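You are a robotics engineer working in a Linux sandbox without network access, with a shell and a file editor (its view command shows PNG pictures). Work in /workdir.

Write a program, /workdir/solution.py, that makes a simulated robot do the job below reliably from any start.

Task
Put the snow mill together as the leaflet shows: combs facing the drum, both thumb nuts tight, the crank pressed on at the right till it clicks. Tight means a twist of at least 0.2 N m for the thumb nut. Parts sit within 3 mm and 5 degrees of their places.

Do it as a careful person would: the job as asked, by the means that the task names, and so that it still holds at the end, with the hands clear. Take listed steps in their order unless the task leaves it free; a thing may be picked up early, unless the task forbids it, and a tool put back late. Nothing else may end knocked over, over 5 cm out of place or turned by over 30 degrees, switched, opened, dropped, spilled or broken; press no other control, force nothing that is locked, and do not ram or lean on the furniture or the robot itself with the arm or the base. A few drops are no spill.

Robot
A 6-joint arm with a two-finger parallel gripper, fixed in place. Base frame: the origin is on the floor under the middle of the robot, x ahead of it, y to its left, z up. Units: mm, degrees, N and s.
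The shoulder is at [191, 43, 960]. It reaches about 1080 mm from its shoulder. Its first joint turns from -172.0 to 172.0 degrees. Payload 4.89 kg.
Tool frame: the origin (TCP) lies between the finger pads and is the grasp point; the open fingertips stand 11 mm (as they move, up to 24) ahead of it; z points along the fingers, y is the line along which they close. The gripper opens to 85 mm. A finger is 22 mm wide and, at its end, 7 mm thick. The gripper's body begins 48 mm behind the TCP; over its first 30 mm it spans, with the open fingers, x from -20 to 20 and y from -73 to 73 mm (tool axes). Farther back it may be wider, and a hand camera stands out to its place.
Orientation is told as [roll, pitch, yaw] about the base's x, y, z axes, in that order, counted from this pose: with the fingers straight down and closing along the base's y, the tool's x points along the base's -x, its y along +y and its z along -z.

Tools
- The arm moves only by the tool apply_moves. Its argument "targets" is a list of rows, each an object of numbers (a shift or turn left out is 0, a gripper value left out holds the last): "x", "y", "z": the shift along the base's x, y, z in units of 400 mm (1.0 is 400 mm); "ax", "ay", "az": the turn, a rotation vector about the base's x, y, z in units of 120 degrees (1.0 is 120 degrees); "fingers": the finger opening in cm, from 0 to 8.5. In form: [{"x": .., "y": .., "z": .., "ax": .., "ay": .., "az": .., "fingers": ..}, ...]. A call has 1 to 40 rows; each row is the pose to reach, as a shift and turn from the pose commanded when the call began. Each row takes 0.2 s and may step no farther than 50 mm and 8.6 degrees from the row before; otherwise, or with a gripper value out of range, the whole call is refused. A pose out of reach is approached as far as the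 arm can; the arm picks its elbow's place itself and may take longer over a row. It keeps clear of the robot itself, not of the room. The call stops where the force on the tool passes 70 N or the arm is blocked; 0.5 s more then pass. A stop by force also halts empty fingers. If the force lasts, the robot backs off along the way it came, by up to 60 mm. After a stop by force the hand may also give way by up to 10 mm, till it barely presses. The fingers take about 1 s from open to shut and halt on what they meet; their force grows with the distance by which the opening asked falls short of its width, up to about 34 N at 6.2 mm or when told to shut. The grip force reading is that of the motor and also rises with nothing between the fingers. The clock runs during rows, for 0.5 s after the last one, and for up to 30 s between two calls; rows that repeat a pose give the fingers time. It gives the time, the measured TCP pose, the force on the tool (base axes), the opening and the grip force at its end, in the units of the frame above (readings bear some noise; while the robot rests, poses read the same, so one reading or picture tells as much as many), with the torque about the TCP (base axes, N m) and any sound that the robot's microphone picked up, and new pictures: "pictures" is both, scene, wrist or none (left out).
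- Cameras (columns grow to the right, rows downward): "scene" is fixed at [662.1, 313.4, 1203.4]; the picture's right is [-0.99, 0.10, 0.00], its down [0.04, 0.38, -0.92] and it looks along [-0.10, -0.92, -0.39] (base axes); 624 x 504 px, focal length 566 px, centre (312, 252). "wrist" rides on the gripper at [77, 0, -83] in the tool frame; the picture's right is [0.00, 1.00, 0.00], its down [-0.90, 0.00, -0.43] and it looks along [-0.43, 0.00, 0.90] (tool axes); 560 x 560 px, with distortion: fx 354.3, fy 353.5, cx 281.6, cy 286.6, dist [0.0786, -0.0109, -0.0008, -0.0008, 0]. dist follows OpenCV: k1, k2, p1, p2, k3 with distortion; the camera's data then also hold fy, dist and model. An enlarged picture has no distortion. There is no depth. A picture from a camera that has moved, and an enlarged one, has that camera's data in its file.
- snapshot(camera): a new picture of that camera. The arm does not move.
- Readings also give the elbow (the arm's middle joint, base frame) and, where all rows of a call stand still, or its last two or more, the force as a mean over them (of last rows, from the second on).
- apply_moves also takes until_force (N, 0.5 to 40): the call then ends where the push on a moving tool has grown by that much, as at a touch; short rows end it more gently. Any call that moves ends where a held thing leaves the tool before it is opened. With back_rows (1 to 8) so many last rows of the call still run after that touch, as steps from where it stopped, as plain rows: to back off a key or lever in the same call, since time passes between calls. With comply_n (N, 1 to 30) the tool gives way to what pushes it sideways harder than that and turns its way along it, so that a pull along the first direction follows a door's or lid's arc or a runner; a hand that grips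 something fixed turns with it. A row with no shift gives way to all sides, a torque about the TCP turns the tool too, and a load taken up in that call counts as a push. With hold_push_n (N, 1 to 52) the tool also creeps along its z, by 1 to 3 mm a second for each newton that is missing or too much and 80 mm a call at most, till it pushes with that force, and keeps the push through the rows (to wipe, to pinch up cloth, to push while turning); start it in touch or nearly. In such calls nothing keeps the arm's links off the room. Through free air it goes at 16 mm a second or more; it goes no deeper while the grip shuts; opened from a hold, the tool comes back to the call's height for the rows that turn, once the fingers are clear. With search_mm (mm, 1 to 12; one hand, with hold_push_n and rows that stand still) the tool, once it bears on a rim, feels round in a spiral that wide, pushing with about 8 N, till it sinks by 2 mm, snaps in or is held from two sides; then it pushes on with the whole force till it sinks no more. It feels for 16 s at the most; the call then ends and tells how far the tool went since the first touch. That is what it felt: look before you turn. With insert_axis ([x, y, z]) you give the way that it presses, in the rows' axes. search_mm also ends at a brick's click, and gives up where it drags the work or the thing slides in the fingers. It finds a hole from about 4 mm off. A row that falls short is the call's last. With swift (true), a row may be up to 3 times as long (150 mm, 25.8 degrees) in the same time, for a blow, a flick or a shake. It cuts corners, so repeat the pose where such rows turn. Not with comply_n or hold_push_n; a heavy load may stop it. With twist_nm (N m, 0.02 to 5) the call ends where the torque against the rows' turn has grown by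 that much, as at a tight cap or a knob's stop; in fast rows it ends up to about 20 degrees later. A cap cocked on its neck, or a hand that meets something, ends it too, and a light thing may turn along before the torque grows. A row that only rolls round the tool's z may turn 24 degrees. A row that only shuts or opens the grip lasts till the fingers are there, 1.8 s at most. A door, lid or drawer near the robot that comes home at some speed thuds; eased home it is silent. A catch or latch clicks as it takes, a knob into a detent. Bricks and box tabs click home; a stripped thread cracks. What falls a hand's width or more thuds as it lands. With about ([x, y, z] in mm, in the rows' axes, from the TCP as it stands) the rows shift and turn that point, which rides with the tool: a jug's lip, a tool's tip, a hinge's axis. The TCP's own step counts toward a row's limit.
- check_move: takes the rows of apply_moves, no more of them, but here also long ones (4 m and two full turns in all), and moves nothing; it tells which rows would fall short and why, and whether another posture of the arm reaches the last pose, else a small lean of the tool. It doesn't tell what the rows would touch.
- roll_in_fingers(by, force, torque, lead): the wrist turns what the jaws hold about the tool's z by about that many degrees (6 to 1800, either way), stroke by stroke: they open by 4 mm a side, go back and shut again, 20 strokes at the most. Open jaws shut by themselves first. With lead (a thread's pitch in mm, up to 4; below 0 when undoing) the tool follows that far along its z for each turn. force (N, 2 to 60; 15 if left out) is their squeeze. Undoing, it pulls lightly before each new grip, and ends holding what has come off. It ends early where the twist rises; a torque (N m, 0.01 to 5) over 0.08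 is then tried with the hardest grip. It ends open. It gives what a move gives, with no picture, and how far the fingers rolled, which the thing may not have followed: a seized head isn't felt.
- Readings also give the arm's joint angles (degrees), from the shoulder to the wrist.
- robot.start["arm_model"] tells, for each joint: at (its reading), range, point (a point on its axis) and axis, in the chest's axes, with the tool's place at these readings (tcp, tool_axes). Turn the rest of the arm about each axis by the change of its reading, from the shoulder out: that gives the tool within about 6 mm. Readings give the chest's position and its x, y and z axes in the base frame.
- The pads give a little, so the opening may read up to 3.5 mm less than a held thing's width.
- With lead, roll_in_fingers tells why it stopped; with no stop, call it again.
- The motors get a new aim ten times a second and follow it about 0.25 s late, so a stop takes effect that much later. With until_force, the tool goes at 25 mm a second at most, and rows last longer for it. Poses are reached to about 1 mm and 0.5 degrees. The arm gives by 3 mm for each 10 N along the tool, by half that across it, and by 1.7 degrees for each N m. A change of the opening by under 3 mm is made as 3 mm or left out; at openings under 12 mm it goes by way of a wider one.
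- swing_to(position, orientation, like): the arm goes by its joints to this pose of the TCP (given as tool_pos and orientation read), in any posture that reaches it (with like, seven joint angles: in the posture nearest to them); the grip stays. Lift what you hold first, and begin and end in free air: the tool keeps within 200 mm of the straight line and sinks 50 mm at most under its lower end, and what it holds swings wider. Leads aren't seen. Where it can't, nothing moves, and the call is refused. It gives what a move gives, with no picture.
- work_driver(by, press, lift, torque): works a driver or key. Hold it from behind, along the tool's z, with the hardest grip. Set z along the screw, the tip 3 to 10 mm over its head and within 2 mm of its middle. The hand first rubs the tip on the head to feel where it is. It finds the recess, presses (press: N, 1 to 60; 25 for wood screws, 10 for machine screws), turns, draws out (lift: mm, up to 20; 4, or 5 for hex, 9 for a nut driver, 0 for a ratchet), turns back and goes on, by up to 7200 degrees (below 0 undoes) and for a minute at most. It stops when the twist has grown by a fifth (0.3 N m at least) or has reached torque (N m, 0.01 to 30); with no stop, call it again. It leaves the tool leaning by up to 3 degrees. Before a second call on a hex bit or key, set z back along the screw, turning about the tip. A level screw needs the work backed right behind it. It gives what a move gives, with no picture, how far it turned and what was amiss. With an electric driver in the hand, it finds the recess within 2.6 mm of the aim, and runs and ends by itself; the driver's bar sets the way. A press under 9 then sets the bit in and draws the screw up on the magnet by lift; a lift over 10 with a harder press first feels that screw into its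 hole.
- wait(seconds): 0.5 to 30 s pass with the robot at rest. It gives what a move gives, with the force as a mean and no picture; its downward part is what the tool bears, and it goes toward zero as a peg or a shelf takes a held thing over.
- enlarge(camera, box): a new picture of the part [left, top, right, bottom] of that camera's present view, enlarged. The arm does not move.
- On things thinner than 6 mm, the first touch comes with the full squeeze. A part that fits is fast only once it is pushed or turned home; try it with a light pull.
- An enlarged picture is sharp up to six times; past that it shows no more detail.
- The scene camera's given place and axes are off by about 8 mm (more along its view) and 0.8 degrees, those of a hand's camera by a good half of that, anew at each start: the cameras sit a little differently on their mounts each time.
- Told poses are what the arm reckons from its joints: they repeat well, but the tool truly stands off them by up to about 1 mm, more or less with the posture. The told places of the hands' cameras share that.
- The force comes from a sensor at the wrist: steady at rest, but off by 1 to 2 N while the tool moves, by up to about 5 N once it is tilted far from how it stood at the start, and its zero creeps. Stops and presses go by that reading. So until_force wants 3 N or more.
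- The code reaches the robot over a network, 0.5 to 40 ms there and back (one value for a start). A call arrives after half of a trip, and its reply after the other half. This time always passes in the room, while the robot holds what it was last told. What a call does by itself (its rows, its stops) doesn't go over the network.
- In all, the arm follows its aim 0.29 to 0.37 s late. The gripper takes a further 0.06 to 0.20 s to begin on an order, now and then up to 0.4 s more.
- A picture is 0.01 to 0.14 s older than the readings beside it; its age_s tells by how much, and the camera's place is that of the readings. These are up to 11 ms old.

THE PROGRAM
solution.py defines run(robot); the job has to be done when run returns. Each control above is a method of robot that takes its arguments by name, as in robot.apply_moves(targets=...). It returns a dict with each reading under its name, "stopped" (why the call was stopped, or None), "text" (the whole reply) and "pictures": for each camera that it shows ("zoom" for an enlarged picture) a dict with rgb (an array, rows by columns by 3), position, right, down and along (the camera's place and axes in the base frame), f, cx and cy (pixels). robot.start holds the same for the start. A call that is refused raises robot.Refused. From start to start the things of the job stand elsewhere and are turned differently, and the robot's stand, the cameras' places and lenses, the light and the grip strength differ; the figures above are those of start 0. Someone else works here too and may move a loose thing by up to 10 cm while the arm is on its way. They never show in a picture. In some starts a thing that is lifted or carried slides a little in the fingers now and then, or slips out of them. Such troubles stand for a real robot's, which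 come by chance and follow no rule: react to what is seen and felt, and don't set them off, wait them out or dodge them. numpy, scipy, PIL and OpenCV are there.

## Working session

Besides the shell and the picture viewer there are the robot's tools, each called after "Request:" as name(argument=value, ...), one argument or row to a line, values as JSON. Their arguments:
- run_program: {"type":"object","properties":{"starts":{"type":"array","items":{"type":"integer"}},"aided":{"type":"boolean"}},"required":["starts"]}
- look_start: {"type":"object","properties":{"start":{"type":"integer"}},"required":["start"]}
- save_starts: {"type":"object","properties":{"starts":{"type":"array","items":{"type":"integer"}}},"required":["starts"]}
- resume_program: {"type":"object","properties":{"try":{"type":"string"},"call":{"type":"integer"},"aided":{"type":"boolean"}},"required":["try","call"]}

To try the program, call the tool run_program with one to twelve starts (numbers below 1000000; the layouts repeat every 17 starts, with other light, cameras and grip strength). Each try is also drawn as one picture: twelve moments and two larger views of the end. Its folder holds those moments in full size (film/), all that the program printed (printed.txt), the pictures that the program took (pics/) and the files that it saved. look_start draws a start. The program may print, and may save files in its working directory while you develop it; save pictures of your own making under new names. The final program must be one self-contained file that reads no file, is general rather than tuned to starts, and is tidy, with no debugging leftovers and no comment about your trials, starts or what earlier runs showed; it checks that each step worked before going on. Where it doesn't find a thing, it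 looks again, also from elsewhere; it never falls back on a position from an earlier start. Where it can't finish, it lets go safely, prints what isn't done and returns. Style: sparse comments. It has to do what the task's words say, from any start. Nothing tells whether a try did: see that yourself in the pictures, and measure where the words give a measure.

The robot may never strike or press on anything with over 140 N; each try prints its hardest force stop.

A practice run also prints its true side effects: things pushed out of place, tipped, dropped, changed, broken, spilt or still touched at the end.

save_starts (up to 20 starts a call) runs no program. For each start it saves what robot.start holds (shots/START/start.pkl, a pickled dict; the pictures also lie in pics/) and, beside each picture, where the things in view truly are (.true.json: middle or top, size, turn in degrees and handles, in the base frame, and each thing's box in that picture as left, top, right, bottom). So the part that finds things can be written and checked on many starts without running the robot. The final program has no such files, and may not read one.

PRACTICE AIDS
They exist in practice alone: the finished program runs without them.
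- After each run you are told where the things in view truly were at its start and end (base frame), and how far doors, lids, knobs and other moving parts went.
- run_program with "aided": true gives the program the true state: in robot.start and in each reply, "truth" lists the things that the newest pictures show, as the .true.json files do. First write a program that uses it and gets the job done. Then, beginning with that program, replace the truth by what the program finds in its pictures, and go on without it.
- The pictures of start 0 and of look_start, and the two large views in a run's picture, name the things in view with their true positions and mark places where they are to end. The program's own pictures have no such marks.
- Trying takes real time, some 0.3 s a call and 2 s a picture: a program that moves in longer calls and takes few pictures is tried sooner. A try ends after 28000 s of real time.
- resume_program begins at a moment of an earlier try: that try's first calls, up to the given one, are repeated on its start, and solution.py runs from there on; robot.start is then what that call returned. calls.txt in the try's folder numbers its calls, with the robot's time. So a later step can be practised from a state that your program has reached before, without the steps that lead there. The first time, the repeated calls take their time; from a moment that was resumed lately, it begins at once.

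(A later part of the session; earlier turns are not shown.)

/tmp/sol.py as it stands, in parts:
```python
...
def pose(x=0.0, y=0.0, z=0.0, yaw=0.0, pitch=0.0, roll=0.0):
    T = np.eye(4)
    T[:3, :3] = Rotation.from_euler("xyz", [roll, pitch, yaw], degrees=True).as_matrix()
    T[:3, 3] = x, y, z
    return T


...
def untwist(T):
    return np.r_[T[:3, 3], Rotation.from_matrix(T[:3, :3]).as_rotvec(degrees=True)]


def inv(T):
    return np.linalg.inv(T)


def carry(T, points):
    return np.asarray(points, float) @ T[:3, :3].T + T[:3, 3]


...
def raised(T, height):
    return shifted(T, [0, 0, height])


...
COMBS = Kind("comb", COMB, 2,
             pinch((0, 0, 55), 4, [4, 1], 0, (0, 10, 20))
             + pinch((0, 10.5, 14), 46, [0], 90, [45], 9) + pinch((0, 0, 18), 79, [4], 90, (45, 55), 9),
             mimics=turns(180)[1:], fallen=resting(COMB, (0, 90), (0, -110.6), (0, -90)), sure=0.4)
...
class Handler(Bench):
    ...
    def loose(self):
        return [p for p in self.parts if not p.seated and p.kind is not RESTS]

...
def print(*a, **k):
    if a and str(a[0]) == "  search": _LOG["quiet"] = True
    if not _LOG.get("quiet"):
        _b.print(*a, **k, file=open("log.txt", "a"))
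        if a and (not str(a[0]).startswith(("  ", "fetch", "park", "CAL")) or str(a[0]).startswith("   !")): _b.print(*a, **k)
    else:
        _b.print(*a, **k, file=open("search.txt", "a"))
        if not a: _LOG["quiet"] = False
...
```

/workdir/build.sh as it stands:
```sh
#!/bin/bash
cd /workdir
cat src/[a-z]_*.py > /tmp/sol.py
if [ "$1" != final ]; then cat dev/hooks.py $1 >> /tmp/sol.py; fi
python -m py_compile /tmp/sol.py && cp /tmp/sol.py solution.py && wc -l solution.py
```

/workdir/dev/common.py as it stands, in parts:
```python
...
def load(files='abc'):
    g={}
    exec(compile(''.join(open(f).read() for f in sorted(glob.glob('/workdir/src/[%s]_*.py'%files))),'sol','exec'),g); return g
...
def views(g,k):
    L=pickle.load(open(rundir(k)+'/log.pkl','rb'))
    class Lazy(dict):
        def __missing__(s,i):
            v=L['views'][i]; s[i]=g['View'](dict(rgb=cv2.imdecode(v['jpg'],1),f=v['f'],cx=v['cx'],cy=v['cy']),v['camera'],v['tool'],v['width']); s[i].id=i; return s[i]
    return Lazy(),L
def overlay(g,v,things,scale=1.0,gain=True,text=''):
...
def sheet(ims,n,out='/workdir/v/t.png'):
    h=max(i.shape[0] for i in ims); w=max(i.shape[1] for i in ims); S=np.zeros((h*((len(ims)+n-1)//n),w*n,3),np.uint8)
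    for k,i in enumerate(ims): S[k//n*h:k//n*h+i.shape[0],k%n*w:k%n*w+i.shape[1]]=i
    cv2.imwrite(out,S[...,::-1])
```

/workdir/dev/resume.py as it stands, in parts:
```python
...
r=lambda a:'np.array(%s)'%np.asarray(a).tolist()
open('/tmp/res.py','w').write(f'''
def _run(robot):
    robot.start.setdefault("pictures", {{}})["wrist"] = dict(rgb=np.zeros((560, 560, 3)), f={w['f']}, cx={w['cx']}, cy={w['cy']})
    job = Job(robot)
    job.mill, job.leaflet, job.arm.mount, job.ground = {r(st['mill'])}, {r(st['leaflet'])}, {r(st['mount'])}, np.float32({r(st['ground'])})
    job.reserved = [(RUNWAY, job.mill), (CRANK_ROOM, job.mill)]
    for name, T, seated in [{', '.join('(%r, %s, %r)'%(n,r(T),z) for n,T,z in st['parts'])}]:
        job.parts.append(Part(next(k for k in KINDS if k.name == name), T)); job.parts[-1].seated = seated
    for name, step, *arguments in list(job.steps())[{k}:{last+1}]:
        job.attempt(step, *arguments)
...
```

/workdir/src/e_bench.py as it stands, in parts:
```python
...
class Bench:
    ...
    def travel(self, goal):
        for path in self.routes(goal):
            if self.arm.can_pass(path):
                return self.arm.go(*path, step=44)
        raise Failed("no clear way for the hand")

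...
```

```bash
cd /workdir && for s in 13 14 4; do echo "#### $s"; grep -v "^   ~\|regard\|mill \[\|grip\|lower\|slid\|push\|confirm" runs/023_start$s/log.txt | cut -c1-100 | awk '/review/{printf "%s %s %s; ",$2,$3,$4; next} 1' | cut -c1-420 | grep -v "no way" | head -36; grep comb runs/023_start$s/search.txt | cut -c1-130; done
```

```text
#### 13
CAL [ 555.32 -540.71  739.2     0.1     0.04 -134.93] [ 0.84  2.17  0.6  -0.3  -0.29  0.28] 0.808164
  == step 0 call 65 view 17
park thumb nut [-240. -100.    0.    0.    0.    0.] 0.0
  locate thumb nut 0.81 [ 0.33  0.43 -0.11  0.    0.   -2.5 ]
fetch drawer 1.7 0 28
  locate drawer 0.87 [-0.19  0.29  0.19 -0.   -0.   -0.12]
  == step 1 call 137 view 23
fetch screen 1.7 0 27.2
  locate screen 0.8 [-0.05  0.63 -0.19 -0.   -0.    0.07]
  == step 2 call 181 view 27
fetch bearing 0.3 0 35.2
  locate bearing 0.54 [-0.18  0.83  0.1   0.    0.    0.42]
  == step 3 call 218 view 31
fetch bearing 0.4 0 35.2
  locate bearing 0.5 [-0.36  0.51  0.04  0.   -0.    0.39]
  == step 4 call 255 view 35
fetch comb 0.3 0 20
  locate comb 0.0 [ 0.  0.  0.  0. -0.  0.]
   ! the comb is no longer there (call 262, view 36)
comb 0.54 [; thumb nut 0.87; thumb nut 0.87; keeper 0.61 [-0.47; keeper 0.64 [; comb 0.52 [-0.14; thumb nut 0.87; thumb nut 0.87; keeper 0.65 [-0.03; keeper 0.67 [0.05; comb 0.51 [-0.08; thumb nut 0.89; thumb nut 0.89; keeper 0.62 [; keeper 0.67 [0.01; hopper 0.82 [; lid 0.93 [-0.12; drum rest 0.73; crank 0.63 [-0.32; comb 0.54 [; thumb nut 0.87; thumb nut 0.94; keeper 0.66 [-0.03; keeper 0.63 [; fetch comb 0.3 0 20
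  locate comb 0.58 [-0.3   0.57 -0.06 -0.01 -0.    0.49]
  == step 5 call 340 view 50
park comb [-228.    0.    0.   -0.   -0.  -90.] 24.7
  locate comb 0.03 [-0.7  -0.    0.71  0.    0.    0.  ]
   ! the comb is no longer there (call 345, view 51)
cpu 64
  search comb [0.53 0.53 0.3  0.3  0.24] [1. 1. 1. 1. 1.] 0.53 [-102. -160.] 0.53 [-102. -160.] 
  search comb [0.26 0.25 0.24 0.23 0.23] [ 1.    1.    1.   -0.35  1.  ] 
  search comb [0.33 0.26 0.25 0.24 0.23] [ 0.    1.    1.    1.   -0.35] 
  search comb [0.31 0.3  0.23 0.23 0.21] [-0. -0.  1.  1.  1.] 
  search comb [0.6  0.6  0.59 0.59 0.55] [ 0.    0.   -0.   -0.35 -0.  ] 0.60 [ 394. -218.] 
  search comb [0.54 0.54 0.52 0.5  0.49] [0. 0. 0. 0. 0.] 0.54 [ 331. -240.] 
#### 14
CAL [ 520.   -576.05  739.18    0.09    0.01 -134.94] [-1.24  0.38  0.36  0.35  0.11  0.36] 0.807349
  == step 0 call 65 view 17
park comb [-128. -140.    0.   -0.   -0.  -90.] 0.2
  locate comb 0.0 [ 0. -0.  0. -0.  0.  0.]
   ! the comb is no longer there (call 72, view 18)
screen 0.78 [; comb 0.65 [; thumb nut 0.85; thumb nut 0.91; bearing 0.65 [-0.55; keeper 0.72 [; screen 0.78 [-0.03; drum rest 0.71; crank 0.62 [; comb 0.58 [; thumb nut 0.85; thumb nut 0.91; bearing 0.64 [-0.06; keeper 0.72 [; screen 0.83 [-0.11; drum rest 0.71; crank 0.62 [-0.02; comb 0.54 [; thumb nut 0.85; thumb nut 0.89; bearing 0.69 [-1.21; bearing 0.66 [-0.07; keeper 0.7 [-0.13; hopper 0.76 [-0.27; lid 0.92 [-0
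  locate comb 0.59 [-0.25  0.16 -0.06  0.    0.    0.15]
park thumb nut [ 140. -180.    0.    0.    0.    0.] 0.0
  locate thumb nut 0.73 [-0.3   0.59 -0.12 -0.01  0.    6.1 ]
   ! something lies where the thumb nut was to be put down (call 165, view 32)
fetch drawer 1.2 0 28
  locate drawer 0.8 [0.25 0.   0.47 0.   0.   0.06]
  == step 1 call 221 view 37
fetch screen 1.2 0 27.2
  locate screen 0.73 [ 0.47 -0.12  0.09  0.    0.    0.17]
  == step 2 call 266 view 41
fetch bearing 0.3 0 35.2
  locate bearing 0.49 [ 0.47  0.43  0.03  0.    0.   -0.03]
  == step 3 call 313 view 45
fetch bearing 0.2 0 35.2
  locate bearing 0.57 [ 0.53  0.91  0.15 -0.    0.    0.1 ]
  == step 4 call 350 view 49
fetch comb 0.3 0 20
  locate comb 0.63 [ 0.46  0.22  0.05 -0.    0.   -0.18]
  == step 5 call 387 view 53
cpu 56
  search comb [0.56 0.56 0.52 0.47 0.45] [1. 1. 1. 1. 1.] 0.56 [   5. -166.] 0.56 [   5. -166.] 
  search comb [0.27 0.24 0.22 0.22 0.21] [-0.35  1.    1.    0.    1.  ] 
  search comb [0.25 0.23 0.23 0.21 0.1 ] [ 1.   -0.35 -0.35  1.    1.  ] 
  search comb [0.25 0.21 0.19 0.19 0.1 ] [ 1.    1.   -0.35 -0.35  1.  ] 
  search comb [0.54 0.53 0.53 0.52 0.5 ] [-0.35 -0.35 -0.35 -0.35 -0.35] 0.54 [ 313. -243.] 
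#### 4
CAL [ 553.52 -682.85  738.35    0.09    0.11 -134.96] [-1.64 -0.39  6.37  0.07  0.31  0.2 ] 0.775717
hopper 0.74 [-0.48; lid 0.93 [-0.51; drawer 0.79 [-0.1; screen 0.82 [-0.12; drum rest 0.57; drum 0.36 [; crank 0.56 [; thumb nut 0.88; thumb nut 0.85; bearing 0.64 [-0.11; keeper 0.61 [-0.08; keeper 0.51 [;   == step 0 call 89 view 23
park thumb nut [-120. -220.    0.    0.    0.    0.] 0.0
  locate thumb nut 0.77 [-0.09  0.59 -0.1  -0.    0.   -0.01]
fetch drawer 7.1 0 28
  locate drawer 0.65 [-0.1  -0.27 -0.14 -0.01 -0.    0.16]
  == step 1 call 160 view 29
fetch screen 2.3 0 27.2
  locate screen 0.8 [-0.41  0.43 -0.93 -0.   -0.    0.16]
  == step 2 call 205 view 33
fetch bearing 0.1 0 35.2
  locate bearing 0.54 [-0.55  0.2  -0.01 -0.   -0.   -0.18]
  == step 3 call 241 view 37
fetch bearing 0.1 0 35.2
  locate bearing 0.57 [ 0.19  0.65  0.08 -0.   -0.    0.38]
  == step 4 call 278 view 41
fetch comb 0.9 0 20
  locate comb 0.0 [ 0.  0.  0.  0. -0.  0.]
   ! the comb is no longer there (call 285, view 42)
drum rest 0.66; crank 0.6 [-0.46; comb 0.56 [-0.53; thumb nut 0.81; fetch comb 0.9 0 20
  locate comb 0.72 [ 0.02  0.31 -0.   -0.02  0.   -0.14]
  == step 5 call 332 view 48
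fetch comb 0.4 0 20
  locate comb 0.67 [-0.35  0.29 -0.14 -0.   -0.    0.14]
   ! the arm stopped short: stopped in row 6: the held thing left the tool; the commanded pose is no
   ! the comb slipped out of the fingers (call 353, view 49)
drum rest 0.63; crank 0.52 [-0.12; thumb nut 0.87; thumb nut 0.92; keeper 0.6 [; lid 0.91 [; drum rest 0.62; crank 0.54 [; thumb nut 0.88; thumb nut 0.92; keeper 0.61 [-0.02; lid 0.91 [-0.; drum rest 0.62; crank 0.55 [-0.; thumb nut 0.89; thumb nut 0.92; keeper 0.62 [; hopper 0.74 [; lid 0.96 [; drum rest 0.66; crank 0.57 [-0.86; thumb nut 0.86; thumb nut 0.89; keeper 0.63 [-0.86; keeper 0.55 [; park comb [-186. -156
  locate comb 0.02 [-1.06 -0.    2.15  0.   -2.    0.  ]
   ! the comb is no longer there (call 400, view 60)
cpu 76
  search comb [0.54 0.53 0.47 0.47 0.37] [1. 1. 1. 1. 1.] 0.54 [  98. -198.] 0.53 [  98. -198.] 
  search comb [0.67 0.67 0.45 0.36 0.36] [1. 1. 1. 1. 1.] 0.67 [ -15. -200.] 
  search comb [0.25 0.23 0.17 0.17 0.15] [-0.35 -0.   -0.35 -0.35 -0.35] 
  search comb [0.27 0.24 0.21 0.21 0.21] [0. 1. 0. 1. 0.] 
  search comb [0.23 0.21 0.18 0.1  0.08] [-0.   -0.   -0.35 -0.35 -0.  ] 
  search comb [0.7  0.55 0.53 0.52 0.51] [-0.35  0.   -0.35 -0.35 -0.35] 0.55 [ 392. -220.] 
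  search comb [0.34 0.33 0.33 0.31 0.3 ] [-0.35 -0.   -0.35 -0.35 -0.35] 
  search comb [0.37 0.37 0.37 0.37 0.35] [-0.35 -0.35 -0.35 -0.35 -0.35] 
  search comb [0.29 0.29 0.27 0.27 0.26] [-0.35 -0.35 -0.35 -0.35 -0.35] 
  search comb [0.54 0.54 0.51 0.51 0.5 ] [-0.35 -0.35 -0.35 -0.35 -0.35] 0.51 [ 326. -230.] 
```

```bash
cd /workdir/dev && grep -n "left the tool" ../runs/023_start*/log.txt | grep "~" | cut -c1-220; cat > t9.py <<'EOF'
from common import *
g=load('abc'); globals().update(g)
for run,ids in (('023_start4',(48,49)),('023_start6',(54,55)),('022_start2',(53,54))):
    V,L=views(g,run); M=L['states'][0]['mill']
    print(run,'pick hover',untwist(inv(M)@V[ids[0]].tool).round(),'looked at',carry(inv(M)@V[ids[1]].camera,[0,0,300]).round())
V,L=views(g,'023_start4')
sheet([overlay(g,V[i],[],.72,text=str(i)) for i in (48,49,50,51,53,58)],3)
EOF
python t9.py; grep bearing ../runs/023_start6/search.txt; grep -A3 "bearing slipped" ../runs/023_start6/log.txt | head -1; grep "fetch bearing\|park bearing" ../runs/023_start6/log.txt
```

```text
../runs/023_start4/log.txt:71:   ~ 489.3 353 {'stopped': 'stopped in row 6: the held thing left the tool; the commanded pose is now the measured one', 'heard': 'thud'}
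../runs/023_start6/log.txt:110:   ~ 621.2 430 {'stopped': 'stopped in row 4: the held thing left the tool; the commanded pose is now the measured one'}
023_start4 pick hover [  97. -206.  148.    0.  180.    0.] looked at [  51. -124.   10.]
023_start6 pick hover [ 43. 153. 102. -61. 169.   0.] looked at [ 42. 151.   9.]
022_start2 pick hover [ 272. -220.  126.  121. -133.   -0.] looked at [ 197. -158.   10.]
  search bearing [0.61 0.61 0.61 0.25 0.2 ] [1. 1. 1. 1. 1.] 0.61 [ 43. 153.] 0.61 [  64. -233.] 
  search bearing [0.57 0.57 0.56 0.37 0.36] [ 1. -1. -1. -0.  0.] 0.57 [ 43. 152.] 
   ! the bearing slipped out of the fingers (call 430, view 55)
fetch bearing 0.2 0 35.2
fetch bearing 0.1 0 35.2
fetch bearing 0.1 0 35.2
```

View /workdir/v/t.png

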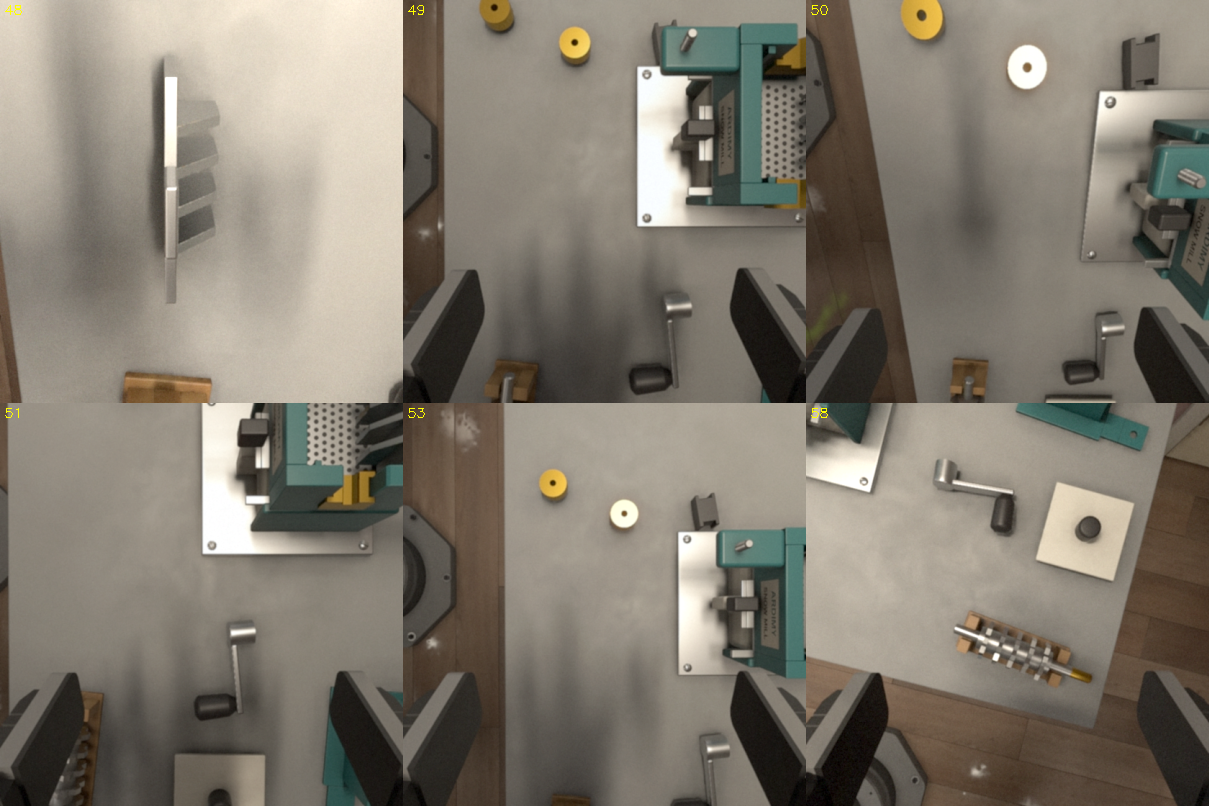

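```bash
cd /workdir/dev && sed -n 349,355p ../runs/023_start4/calls.txt && python resume.py 023_start4 5 5 && python - <<'EOF'
s=open('/tmp/res.py').read()
s=s[:s.index('    for name, step')]+'''    part = min((p for p in job.loose() if p.kind is COMBS), key=lambda p: np.linalg.norm((p.pose - job.arm.tool)[:2, 3]))
    job.held, job.hold, job.gripped = part, inv(job.arm.tool) @ raised(part.pose, 72), 4
    try:
        job.travel(job.mill @ pose(0, -31.3, 78.4 + 50) @ inv(job.hold))
    except Failed: pass
    print("stop", untwist(inv(job.mill) @ job.arm.tool @ job.hold), job.arm.reply["text"][:600])
'''
open('/tmp/res.py','w').write(s)
EOF
../build.sh /tmp/res.py
```

```text
349 484.7 s apply_moves
350 486.2 s apply_moves
351 487.6 s apply_moves
352 487.7 s check_move
353 489.3 s apply_moves
354 491.6 s apply_moves
355 491.6 s check_move
1785 solution.py
resume at call 332
1789 solution.py
```

Request:
resume_program(
  try="023_start4",
  call=351,
)

```text
start 4: the program ran to its end; ended at 489 s after 2 calls; force stops 0; side effects: sm comb1 on the floor; picture: runs/024_start4/film.png
truly, at the start (base frame, mm): snow screen middle [620.0, -494.0, 751.0], turned -127.0 degrees; snow drawer middle [736.0, -612.0, 766.0], turned -147.0 degrees; brass bearing middle [590.0, -335.0, 748.0], turned -126.0 degrees; bearing keeper middle [573.0, -569.0, 750.0], turned 144.0 degrees; steel comb middle [424.0, -531.0, 770.0], turned -132.0 degrees; brass bearing middle [666.0, -354.0, 748.0], turned -98.0 degrees; bearing keeper middle [842.0, -485.0, 750.0], turned 52.0 degrees; steel comb middle [346.0, -612.0, 770.0], turned -135.0 degrees; toothed drum middle [218.0, -720.0, 773.0], turned 129.0 degrees; mill hopper middle [435.0, -913.0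, 765.0], turned -50.0 degrees; hopper lid middle [289.0, -837.0, 756.0], turned 44.0 degrees; thumb nut middle [512.0, -513.0, 749.0], turned -29.0 degrees; thumb nut middle [426.0, -590.0, 749.0], turned 43.0 degrees; mill crank middle [375.0, -756.0, 751.0], turned -130.0 degrees
truly, at the end (base frame, mm): snow screen middle [546.0, -674.0, 817.0], turned -135.0 degrees; snow drawer middle [548.0, -675.0, 772.0], turned -135.0 degrees; brass bearing middle [523.0, -715.0, 832.0], turned -135.0 degrees; bearing keeper middle [573.0, -569.0, 750.0], turned 144.0 degrees; steel comb middle [572.0, -698.0, 848.0], turned 45.0 degrees; brass bearing middle [588.0, -650.0, 832.0], turned -135.0 degrees; bearing keeper middle [842.0, -485.0, 750.0], turned 52.0 degrees; steel comb middle [116.0, -396.0, 74.0], turned -153.0 degrees; toothed drum middle [218.0, -720.0, 773.0], turned 129.0 degrees; mill hopper middle [435.0, -913.0, 765.0], turned -50.0 degrees; hopper lid middle [289.0, -837.0, 756.0], turned 44.0 degrees; thumb nut middle [512.0, -513.0, 749.0], turned -29.0 degrees; thumb nut middle [484.0, -442.0, 749.0], turned 59.0 degrees; mill crank middle [375.0, -756.0, 751.0], turned -130.0 degrees; drum rest middle [224.0, -714.0, 757.0], turned -141.0 degrees; leaflet middle [774.0, -835.0, 873.0], turned -132.0 degrees
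   ! the arm stopped short: stopped in row 6: the held thing left the tool; the commanded pose is now the measured one (call 2, view 0)
stop [  51.1  -123.03  168.57   -0.31   -0.21   -0.16] time_s: 489.3
tool_pos: [431.6, -632.6, 981.8]
orientation: [-0.6, 0.1, -135.1]
force: [-0.5, 0.0, -0.1]
moment: [-0.01, -0.1, -0.01]
width: 0.0
grip_force: 25.7
joint angles: [-70.0, 34.6, 0.0, 67.9, 101.9, 90.1, 65.0]
elbow: [148.9, -224.2, 1310.0]
joints allow a turn about the tool's z of: [110.0, -240.0]
chest position: [-0.1, 0.4, 959.9]
chest axes: [[1.0, -0.0001, 0.0], [0.0001, 1.0, 0.0], [0.0, 0.0, 1.0]]
heard: thud
stopped in row 6: the held thing left the tool; the commanded pose is now the measured one
cpu 0
```

View /workdir/runs/024_start4/film.png

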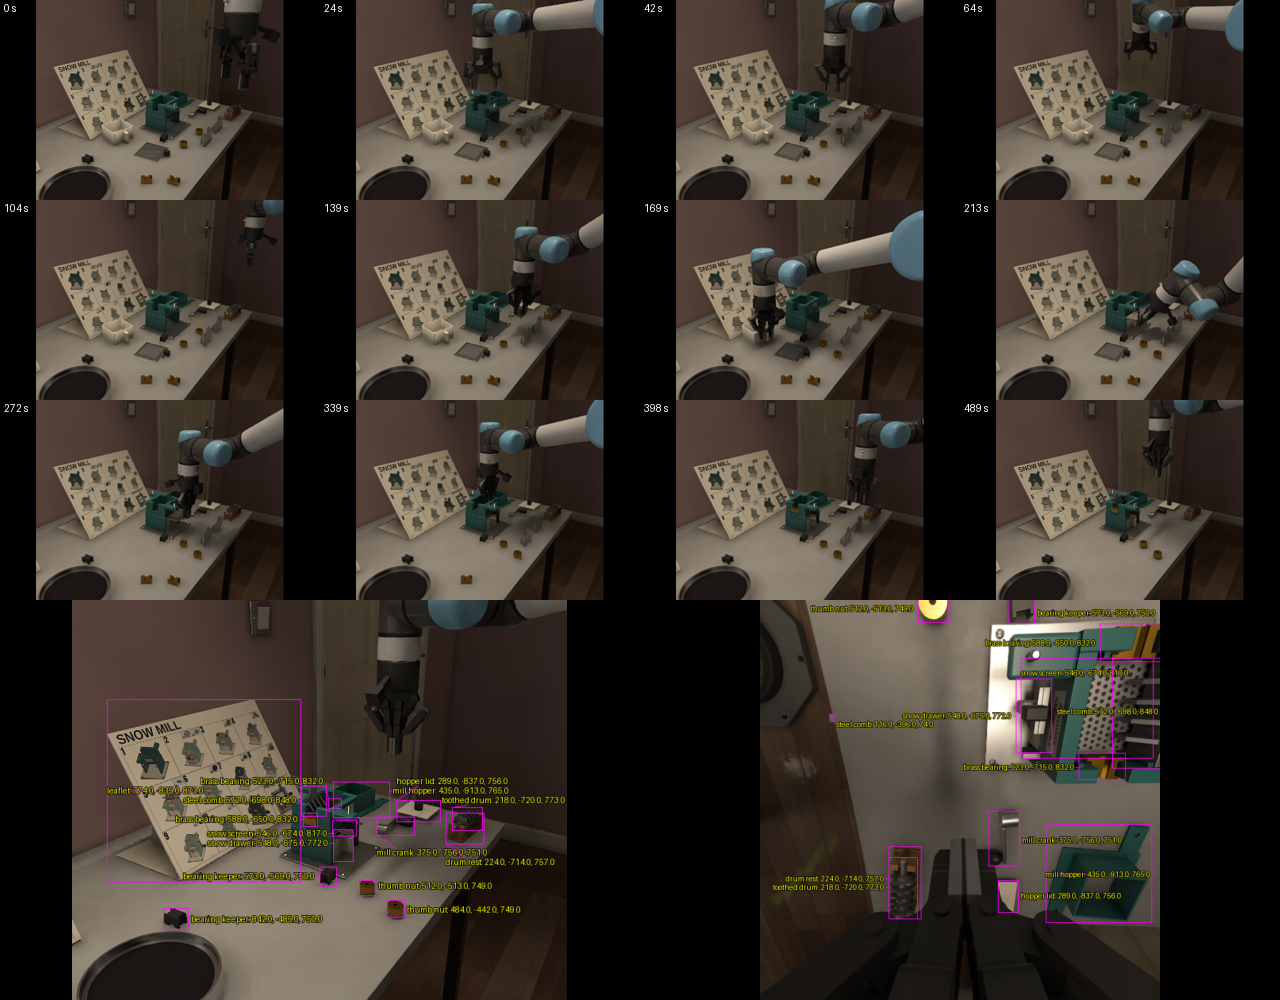

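```bash
cd /workdir/dev && cat lay.py | head -20; python -c "
import json; print(json.load(open('/workdir/shots/1/pics/000_scene.true.json'))['things'][4])"
```

```text
from common import *
globals().update(load())
mills=pickle.load(open('mills.pkl','rb'))
MOD={'snow screen':(SCREEN,0,(0,12)),'snow drawer':(DRAWER,0,(0,9)),'brass bearing':(BEARING,0,(0,0)),'bearing keeper':(KEEPER,0,(0,0)),'steel comb':(COMB,0,(0,-7.5)),
'toothed drum':(DRUM,90,(-9,0)),'mill hopper':(HOPPER,0,(0,0)),'hopper lid':(LID,0,(0,0)),'thumb nut':(NUT,0,(0,0)),'mill crank':(CRANK,-90,(-30,-31.5)),'drum rest':(REST,0,(0,0))}
def tpose(t):
    m,dy,o=MOD[t['name']]; z={'toothed drum':773,'mill crank':750.6}.get(t['name'],740)
    return m,pose(*t['centre'][:2],z,t['yaw']+dy)@pose(*o)
if __name__=='__main__':
    tiles=[]
    for s in range(17):
        th={}
        for c in ('scene','wrist'):
            for t in json.load(open(f'/workdir/shots/{s}/pics/000_{c}.true.json'))['things']: th[(t['name'],tuple(t['centre']))]=t
        M=mills[s]; im=np.full((350,500,3),255,np.uint8)
        def px(p): return np.int32(np.c_[250+p[:,0]*.5,175-p[:,1]*.5])
        def draw(m,T,col):
            for so in m.solids: cv2.polylines(im,[cv2.convexHull(px(carry(inv(M)@T,so.corners)))],True,col,1)
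        draw(MILL,M,(0,150,150))
        for t in th.values():
{'name': 'steel comb', 'centre': [239.0, -531.0, 770.0], 'size': [79.0, 19.0, 60.0], 'yaw': -124.0, 'tilt': 0, 'foot_top_z': [740.0, 800.0], 'box': [363, 318, 390, 376]}
```

```bash
cd /workdir && ls && wc -l src/*.py dev/*.py && cat build.sh && cat src/a_geom.py src/b_models.py
```

```text
build.sh
dev
pics
runs
shots
solution.py
src
start0
v
   177 src/a_geom.py
   114 src/b_models.py
   308 src/c_vision.py
   177 src/d_arm.py
    81 src/d_kinds.py
   285 src/e_bench.py
   287 src/f_hands.py
   277 src/g_job.py
    12 dev/chk.py
    27 dev/common.py
     7 dev/ed.py
    65 dev/fake.py
    14 dev/fits.py
    69 dev/hooks.py
    28 dev/lay.py
    23 dev/m1.py
    18 dev/m2.py
    10 dev/m3.py
    48 dev/m4.py
    12 dev/m5.py
    13 dev/m6.py
    83 dev/meas.py
    21 dev/p1.py
    18 dev/p2.py
    18 dev/resume.py
    13 dev/sheet.py
    11 dev/show.py
    25 dev/t1.py
    20 dev/t2.py
    14 dev/t3.py
    10 dev/t4.py
    43 dev/t5.py
    11 dev/t6.py
    17 dev/t7.py
    18 dev/t8.py
     7 dev/t9.py
    11 dev/tile.py
     7 dev/truth.py
    52 dev/xlib.py
  2451 total
#!/bin/bash
cd /workdir
cat src/[a-z]_*.py > /tmp/sol.py
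if [ "$1" != final ]; then cat dev/hooks.py $1 >> /tmp/sol.py; fi
python -m py_compile /tmp/sol.py && cp /tmp/sol.py solution.py && wc -l solution.py
"""Assembles the snow mill. Lengths are in mm, angles in degrees, poses are 4x4 matrices."""
import collections
import functools
import itertools

import cv2
import numpy as np
from scipy import ndimage, optimize
from scipy.spatial.transform import Rotation


# ---------------------------------------------------------------- geometry

def pose(x=0.0, y=0.0, z=0.0, yaw=0.0, pitch=0.0, roll=0.0):
    T = np.eye(4)
    T[:3, :3] = Rotation.from_euler("xyz", [roll, pitch, yaw], degrees=True).as_matrix()
    T[:3, 3] = x, y, z
    return T


def twist(v):
    """Pose from a shift and a rotation vector."""
    T = np.eye(4)
    T[:3, :3] = cv2.Rodrigues(np.radians(np.asarray(v[3:6], float)))[0]
    T[:3, 3] = v[:3]
    return T


def untwist(T):
    return np.r_[T[:3, 3], Rotation.from_matrix(T[:3, :3]).as_rotvec(degrees=True)]


def inv(T):
    return np.linalg.inv(T)


def carry(T, points):
    return np.asarray(points, float) @ T[:3, :3].T + T[:3, 3]


def shifted(T, shift):
    T = T.copy()
    T[:3, 3] += shift
    return T


def unit(v):
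    return v / np.maximum(np.linalg.norm(v, axis=-1, keepdims=True), 1e-9)


def cross(a, b):
    return np.array([a[1] * b[2] - a[2] * b[1], a[2] * b[0] - a[0] * b[2], a[0] * b[1] - a[1] * b[0]])


def wrap(angle):
    return (angle + 180.0) % 360.0 - 180.0


def heading(T):
    return np.degrees(np.arctan2(T[1, 0], T[0, 0]))


def raised(T, height):
    return shifted(T, [0, 0, height])


def gap(A, B):
    """Distance and angle between two poses."""
    v = untwist(inv(A) @ B)
    return np.linalg.norm(v[:3]), np.linalg.norm(v[3:])


class Prism:
    """A convex outline drawn out along an axis. A hollow one is edges only, a clear one hides nothing."""

    def __init__(self, outline, low, high, axis=2, smooth=False, hollow=False, clear=False, weight=1.0):
        self.smooth, self.hollow, self.clear, self.weight = smooth, hollow, clear, weight
        o = np.array(outline, float)
        after = np.roll(o, -1, 0)
        if np.sum(o[:, 0] * after[:, 1] - o[:, 1] * after[:, 0]) < 0:
            o = o[::-1]
        axes = np.delete(np.eye(3), axis, 0)
        side = unit(np.roll(o, -1, 0) - o)
        low, high = sorted((low, high))
        self.up = np.eye(3)[axis]
        self.sides = np.c_[side[:, 1], -side[:, 0]] @ axes
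        self.foot, self.top = o @ axes + self.up * low, o @ axes + self.up * high
        self.corners = np.vstack([self.foot, self.top])
        self.normals = np.vstack([self.sides, self.up, -self.up])
        self.offsets = np.r_[np.sum(self.sides * self.foot, 1), high, -low]

    def edges(self):
        """Each edge's ends, the normals of its faces, and whether it shows in outline only."""
        for k in range(len(self.foot)):
            yield self.top[k], self.top[(k + 1) % len(self.foot)], self.sides[k], self.up, False
            if not self.hollow:
                yield self.foot[k], self.foot[(k + 1) % len(self.foot)], self.sides[k], -self.up, False
                yield self.foot[k], self.top[k], self.sides[k - 1], self.sides[k], self.smooth

    def distance(self, points):
        """A lower bound of each point's distance, negative inside."""
        return np.max(points @ self.normals.T - self.offsets, axis=1)


def box(x0, x1, y0, y1, z0, z1, **kind):
    return Prism([(x0, y0), (x1, y0), (x1, y1), (x0, y1)], z0, z1, **kind)


def rod(radius, low, high, at=(0, 0), axis=2, **kind):
    a = np.arange(24) * np.pi / 12
    return Prism(np.c_[np.cos(a), np.sin(a)] * radius * 1.005 + at, low, high, axis, smooth=True, **kind)


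def bevelled(x0, x1, y0, y1, c):
    return [(x0 + c, y0), (x1 - c, y0), (x1, y0 + c), (x1, y1 - c),
            (x1 - c, y1), (x0 + c, y1), (x0, y1 - c), (x0, y0 + c)]


class Model:
    """A union of prisms, with points sampled along its edges."""

    def __init__(self, prisms, step=2.0):
        self.solids = [p for p in prisms if not p.hollow]
        self.corners = np.vstack([p.corners for p in prisms])
        self.low, self.high = self.corners.min(0), self.corners.max(0)
        self.middle = (self.low + self.high) / 2
        self.radius = np.linalg.norm(self.corners - self.middle, axis=1).max()
        rows = []
        for prism in prisms:
            for a, b, n1, n2, soft in prism.edges():
                length = np.linalg.norm(b - a)
                count = max(1, int(length / step))
                at = (np.arange(count)[:, None] + 0.5) / count
                rest = np.r_[(b - a) / length, n1, n2, soft, prism.hollow, prism.weight * length / count]
                rows.append(np.c_[a + at * (b - a), np.tile(rest, (count, 1))])
        rows = np.vstack(rows)
        self.frame = np.vstack([rows[:, :3], self.corners, [s.corners.mean(0) for s in self.solids]])
        p, n1, n2 = rows[:, 0:3], rows[:, 6:9], rows[:, 9:12]
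        filled = sum(self.distance(p + 0.2 * unit(d)) < 0 for d in (n1 - n2, n2 - n1, n1 + n2))
        rows = rows[((filled % 2 == 0) | (rows[:, 13] > 0)) & (rows[:, 14] > 0)]
        self.points, self.tangents, self.n1, self.n2 = (rows[:, k:k + 3] for k in (0, 3, 6, 9))
        self.soft, self.weights = rows[:, 12] > 0, rows[:, 14]

    def distance(self, points):
        return np.min([s.distance(points) for s in self.solids], axis=0)

    def nearness(self, points, limit):
        """How near the points come, told up to the limit."""
        points = points[np.all((points > self.low - limit) & (points < self.high + limit), axis=1)]
        return min(limit, self.distance(points).min()) if len(points) else limit

    def hides(self, points, eye, slack=-0.12):
        """Which points are hidden from the eye, both in the model's frame."""
        hidden = np.zeros(len(points), bool)
        rays, reach = unit(eye - points), np.linalg.norm(eye - points, axis=1)
        for s in (s for s in self.solids if not s.clear):
            rate = rays @ s.normals.T
            t = (s.offsets + slack - points @ s.normals.T) / np.where(np.abs(rate) < 1e-9, 1e-9, rate)
            enter = np.where(rate <= -1e-9, t, 0).max(1)
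            leave = np.where(rate > -1e-9, t, np.inf).min(1)
            hidden |= np.maximum(enter, 0) < np.minimum(leave, reach)
        return hidden

    def showing(self, eye):
        """Indices of the edge points that the eye sees."""
        rays = unit(eye - self.points)
        a, b = np.sum(rays * self.n1, 1), np.sum(rays * self.n2, 1)
        index = np.flatnonzero(np.where(self.soft, a * b <= 0, np.maximum(a, b) > 0))
        return index[~self.hides(self.points[index], eye)]


def clearance(a, A, b, B, limit):
    """The room between two placed models, told up to the limit."""
    if np.linalg.norm(carry(A, a.middle) - carry(B, b.middle)) > a.radius + b.radius + limit:
        return limit
    T = inv(B) @ A
    return a.nearness(carry(inv(T), b.frame), b.nearness(carry(T, a.frame), limit))


# ---------------------------------------------------------------- the kit
# Each part is drawn as it sits in the mill: x to the right, y to the back, z up.

TABLE = 740.0
SIDES = (1, -1)
OPEN = 85.0
STUD = np.array([38.2, 78.4])


def mill_shape():
    parts = [box(-74, 74, -94, 63.8, 0, 5.8, weight=0.5), box(-46.7, 46.7, 44.7, 49.5, 5.8, 72, weight=0.5)]
    for s in SIDES:
        parts += [box(-40.2, 40.2, s * 34, s * 46, 70.7, 120), box(s * 40.2, s * 52.1, -46, 46, 70.7, 84),
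                  box(s * 46.7, s * 53.7, -49.5, 49.5, 5.8, 72, weight=0.5),
                  box(s * 25.8, s * 50.7, s * 46, s * 90.5, 109.3, 120, weight=0.4),
                  rod(2.95, 120, 134.6, s * STUD), box(s * 41, s * 46, -62.1, 44.7, 60.7, 66.4, weight=0.5)]
        for t in SIDES:
            parts += [box(s * 40.2, s * 52.1, t * 12.7, t * 46, 84, 120),
                      box(s * 36.2, s * 40.2, t * 24.6, t * 28.4, 70.7, 116.9, weight=0.3)]
    return Model(parts, 2.5)


def block_shape(height, groove_up):
    """A bearing or a keeper: an H that straddles the wall, with a groove for the shaft."""
    def level(outline):
        return [(y, z if groove_up else height - z) for y, z in outline]

    def wing(t, y):
        return [(t * 5.4, 0), (t * (y - 1), 0), (t * y, 1), (t * y, height - 1),
                (t * (y - 1), height), (t * 5.4, height)]

    floor = height - (5.25 if groove_up else 4.3)
    parts = [Prism(level([(-2.7, 0), (2.7, 0), (2.7, floor), (-2.7, floor)]), -9.6, 9.6, 0)]
    for t in SIDES:
        parts += [Prism(level([(t * 2.7, 0), (t * 5.4, 0), (t * 5.4, floor + 2.6), (t * 2.7, floor)]), -9.6, 9.6, 0),
                  Prism(wing(t, 12.1), -6.6, 6.6, 0)]
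        parts += [Prism(wing(t, 16), s * 6.6, s * 9.6, 0) for s in SIDES]
    return Model(parts, 1.0)


def comb_shape():
    tooth = [(2, 0), (17, 0), (17, 19.9), (2, 35.9)]
    return Model([box(-39.5, 39.5, -2, 2, 0, 41), box(-12, 12, -2, 2, 41, 59.9)]
                 + [Prism(tooth, x - 2, x + 2, 0) for x in (-21, -7, 7, 21)], 1.5)


def hopper_shape():
    parts = []
    for s in SIDES:
        parts += [box(-39, 39, s * 36.3, s * 39, 3.4, 49.7), box(s * 36.3, s * 39, -36.3, 36.3, 3.4, 49.7),
                  box(s * 36.3, s * 56.2, -46, 46, 0, 3.4), box(-36.3, 36.3, s * 36.3, s * 46, 0, 3.4),
                  box(s * 25.1, s * 51.2, s * 46, s * 91.3, 0, 3.4), rod(4, 0, 3.4, s * STUD, hollow=True)]
    return Model(parts, 2.5)


def drum_shape():
    return Model([rod(5, -59.4, 77.3, axis=0), rod(11, -35.5, 35.5, axis=0)]
                 + [rod(16.5, x - 2, x + 2, axis=0, weight=0.15) for x in (-28, -14, 0, 14, 28)], 1.5)


def rest_shape():
    parts = [box(-56, 56, -20, 20, 0, 5)]
    for s in SIDES:
        parts += [box(s * 41.3, s * 51.1, -6.2, 6.2, 5, 28)]
        parts += [box(s * 41.3, s * 51.1, t * 6.2, t * 18, 5, 35) for t in SIDES]
    return Model(parts)


MILL = mill_shape()
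BEARING = block_shape(16.0, True)
KEEPER = block_shape(19.4, False)
COMB = comb_shape()
HOPPER = hopper_shape()
DRUM = drum_shape()
REST = rest_shape()
DRAWER = Model([Prism(bevelled(-44, 44, -44, 44, 4), 0, 51.6, smooth=True),
                Prism(bevelled(-41.2, 41.2, -41.2, 41.2, 3), 0, 51.6, hollow=True),
                box(-6, 6, -63.6, -44, 13.3, 44.8, weight=0.6)], 2.5)
SCREEN = Model([box(-44.4, 44.4, -44.4, 44.4, 0, 2.7), box(-19.9, 19.9, -54.5, -44.4, 0, 2.7),
                box(-5.6, 5.6, -68.5, -48.6, 0, 21.7, weight=0.5)], 2.5)
NUT = Model([rod(13.6, 5.8, 19), rod(8, 0, 5.8, weight=0), rod(3.3, 0, 19, hollow=True, weight=2)], 1.0)
LID = Model([box(-41, 41, -41, 41, 8.4, 11), box(-35, 35, -35, 35, 0, 8.4, weight=0.3),
             rod(10.8, 11, 31.5, weight=0.5)], 2.5)
CRANK = Model([rod(11, 0, 23, axis=0), box(17.1, 22.1, 0, 71.8, -6.8, 6.8),
               rod(10.9, 29, 56.5, (64.6, 0), 0, weight=0.4), rod(6.5, 22.1, 59.5, (64.6, 0), 0, weight=0)], 1.5)
LEAFLET = Model([Prism([(0, 0), (164.5, 262.5), (165.5, 262), (1, -0.5)], -209.5, 209.5, 0)], 6.0)


def fingertip(width):
    """How far the fingertips stand ahead of the TCP at this opening."""
    return np.sqrt(57.15 ** 2 - (width / 2 - 5.25) ** 2) - 32.9


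@functools.lru_cache(maxsize=None)
def gripper_shape(width):
    y, tip = width / 2, fingertip(width)
    elbow = (58 + 0.14 * width, -68 - 0.27 * width)
    pad = [(-11, tip - 37.5), (11, tip - 37.5), (11, tip - 2.7), (8.5, tip), (-8.5, tip), (-11, tip - 2.7)]
    parts = [box(-20, 20, -42, 42, -100, -48, weight=0), rod(39, -200, -100, weight=0),
             box(-58, -30, -15, 15, -126, -81, weight=0),
             Prism([(38, -135), (98, -116), (88, -82), (64, -93), (38, -118)], -15, 15, 1, weight=0, clear=True)]
    for s in SIDES:
        link = [(y - 1, tip - 37.5), (y + 16, tip - 36), (y + 33, tip - 46), (elbow[0] + 6, elbow[1]),
                (elbow[0], elbow[1] - 8), (8, -80)]
        parts += [Prism(pad, s * y, s * (y + 6.6), 1),
                  box(-8, 8, s * (y + 6.6), s * (y + 13.5), tip - 38, tip - 6.5, weight=0),
                  Prism([(s * a, b) for a, b in link], -19.5, 19.5, 0, weight=0)]
    return Model(parts, 3.0)


def gripper(width):
    return gripper_shape(round(min(float(width), OPEN) * 5) / 5)
```

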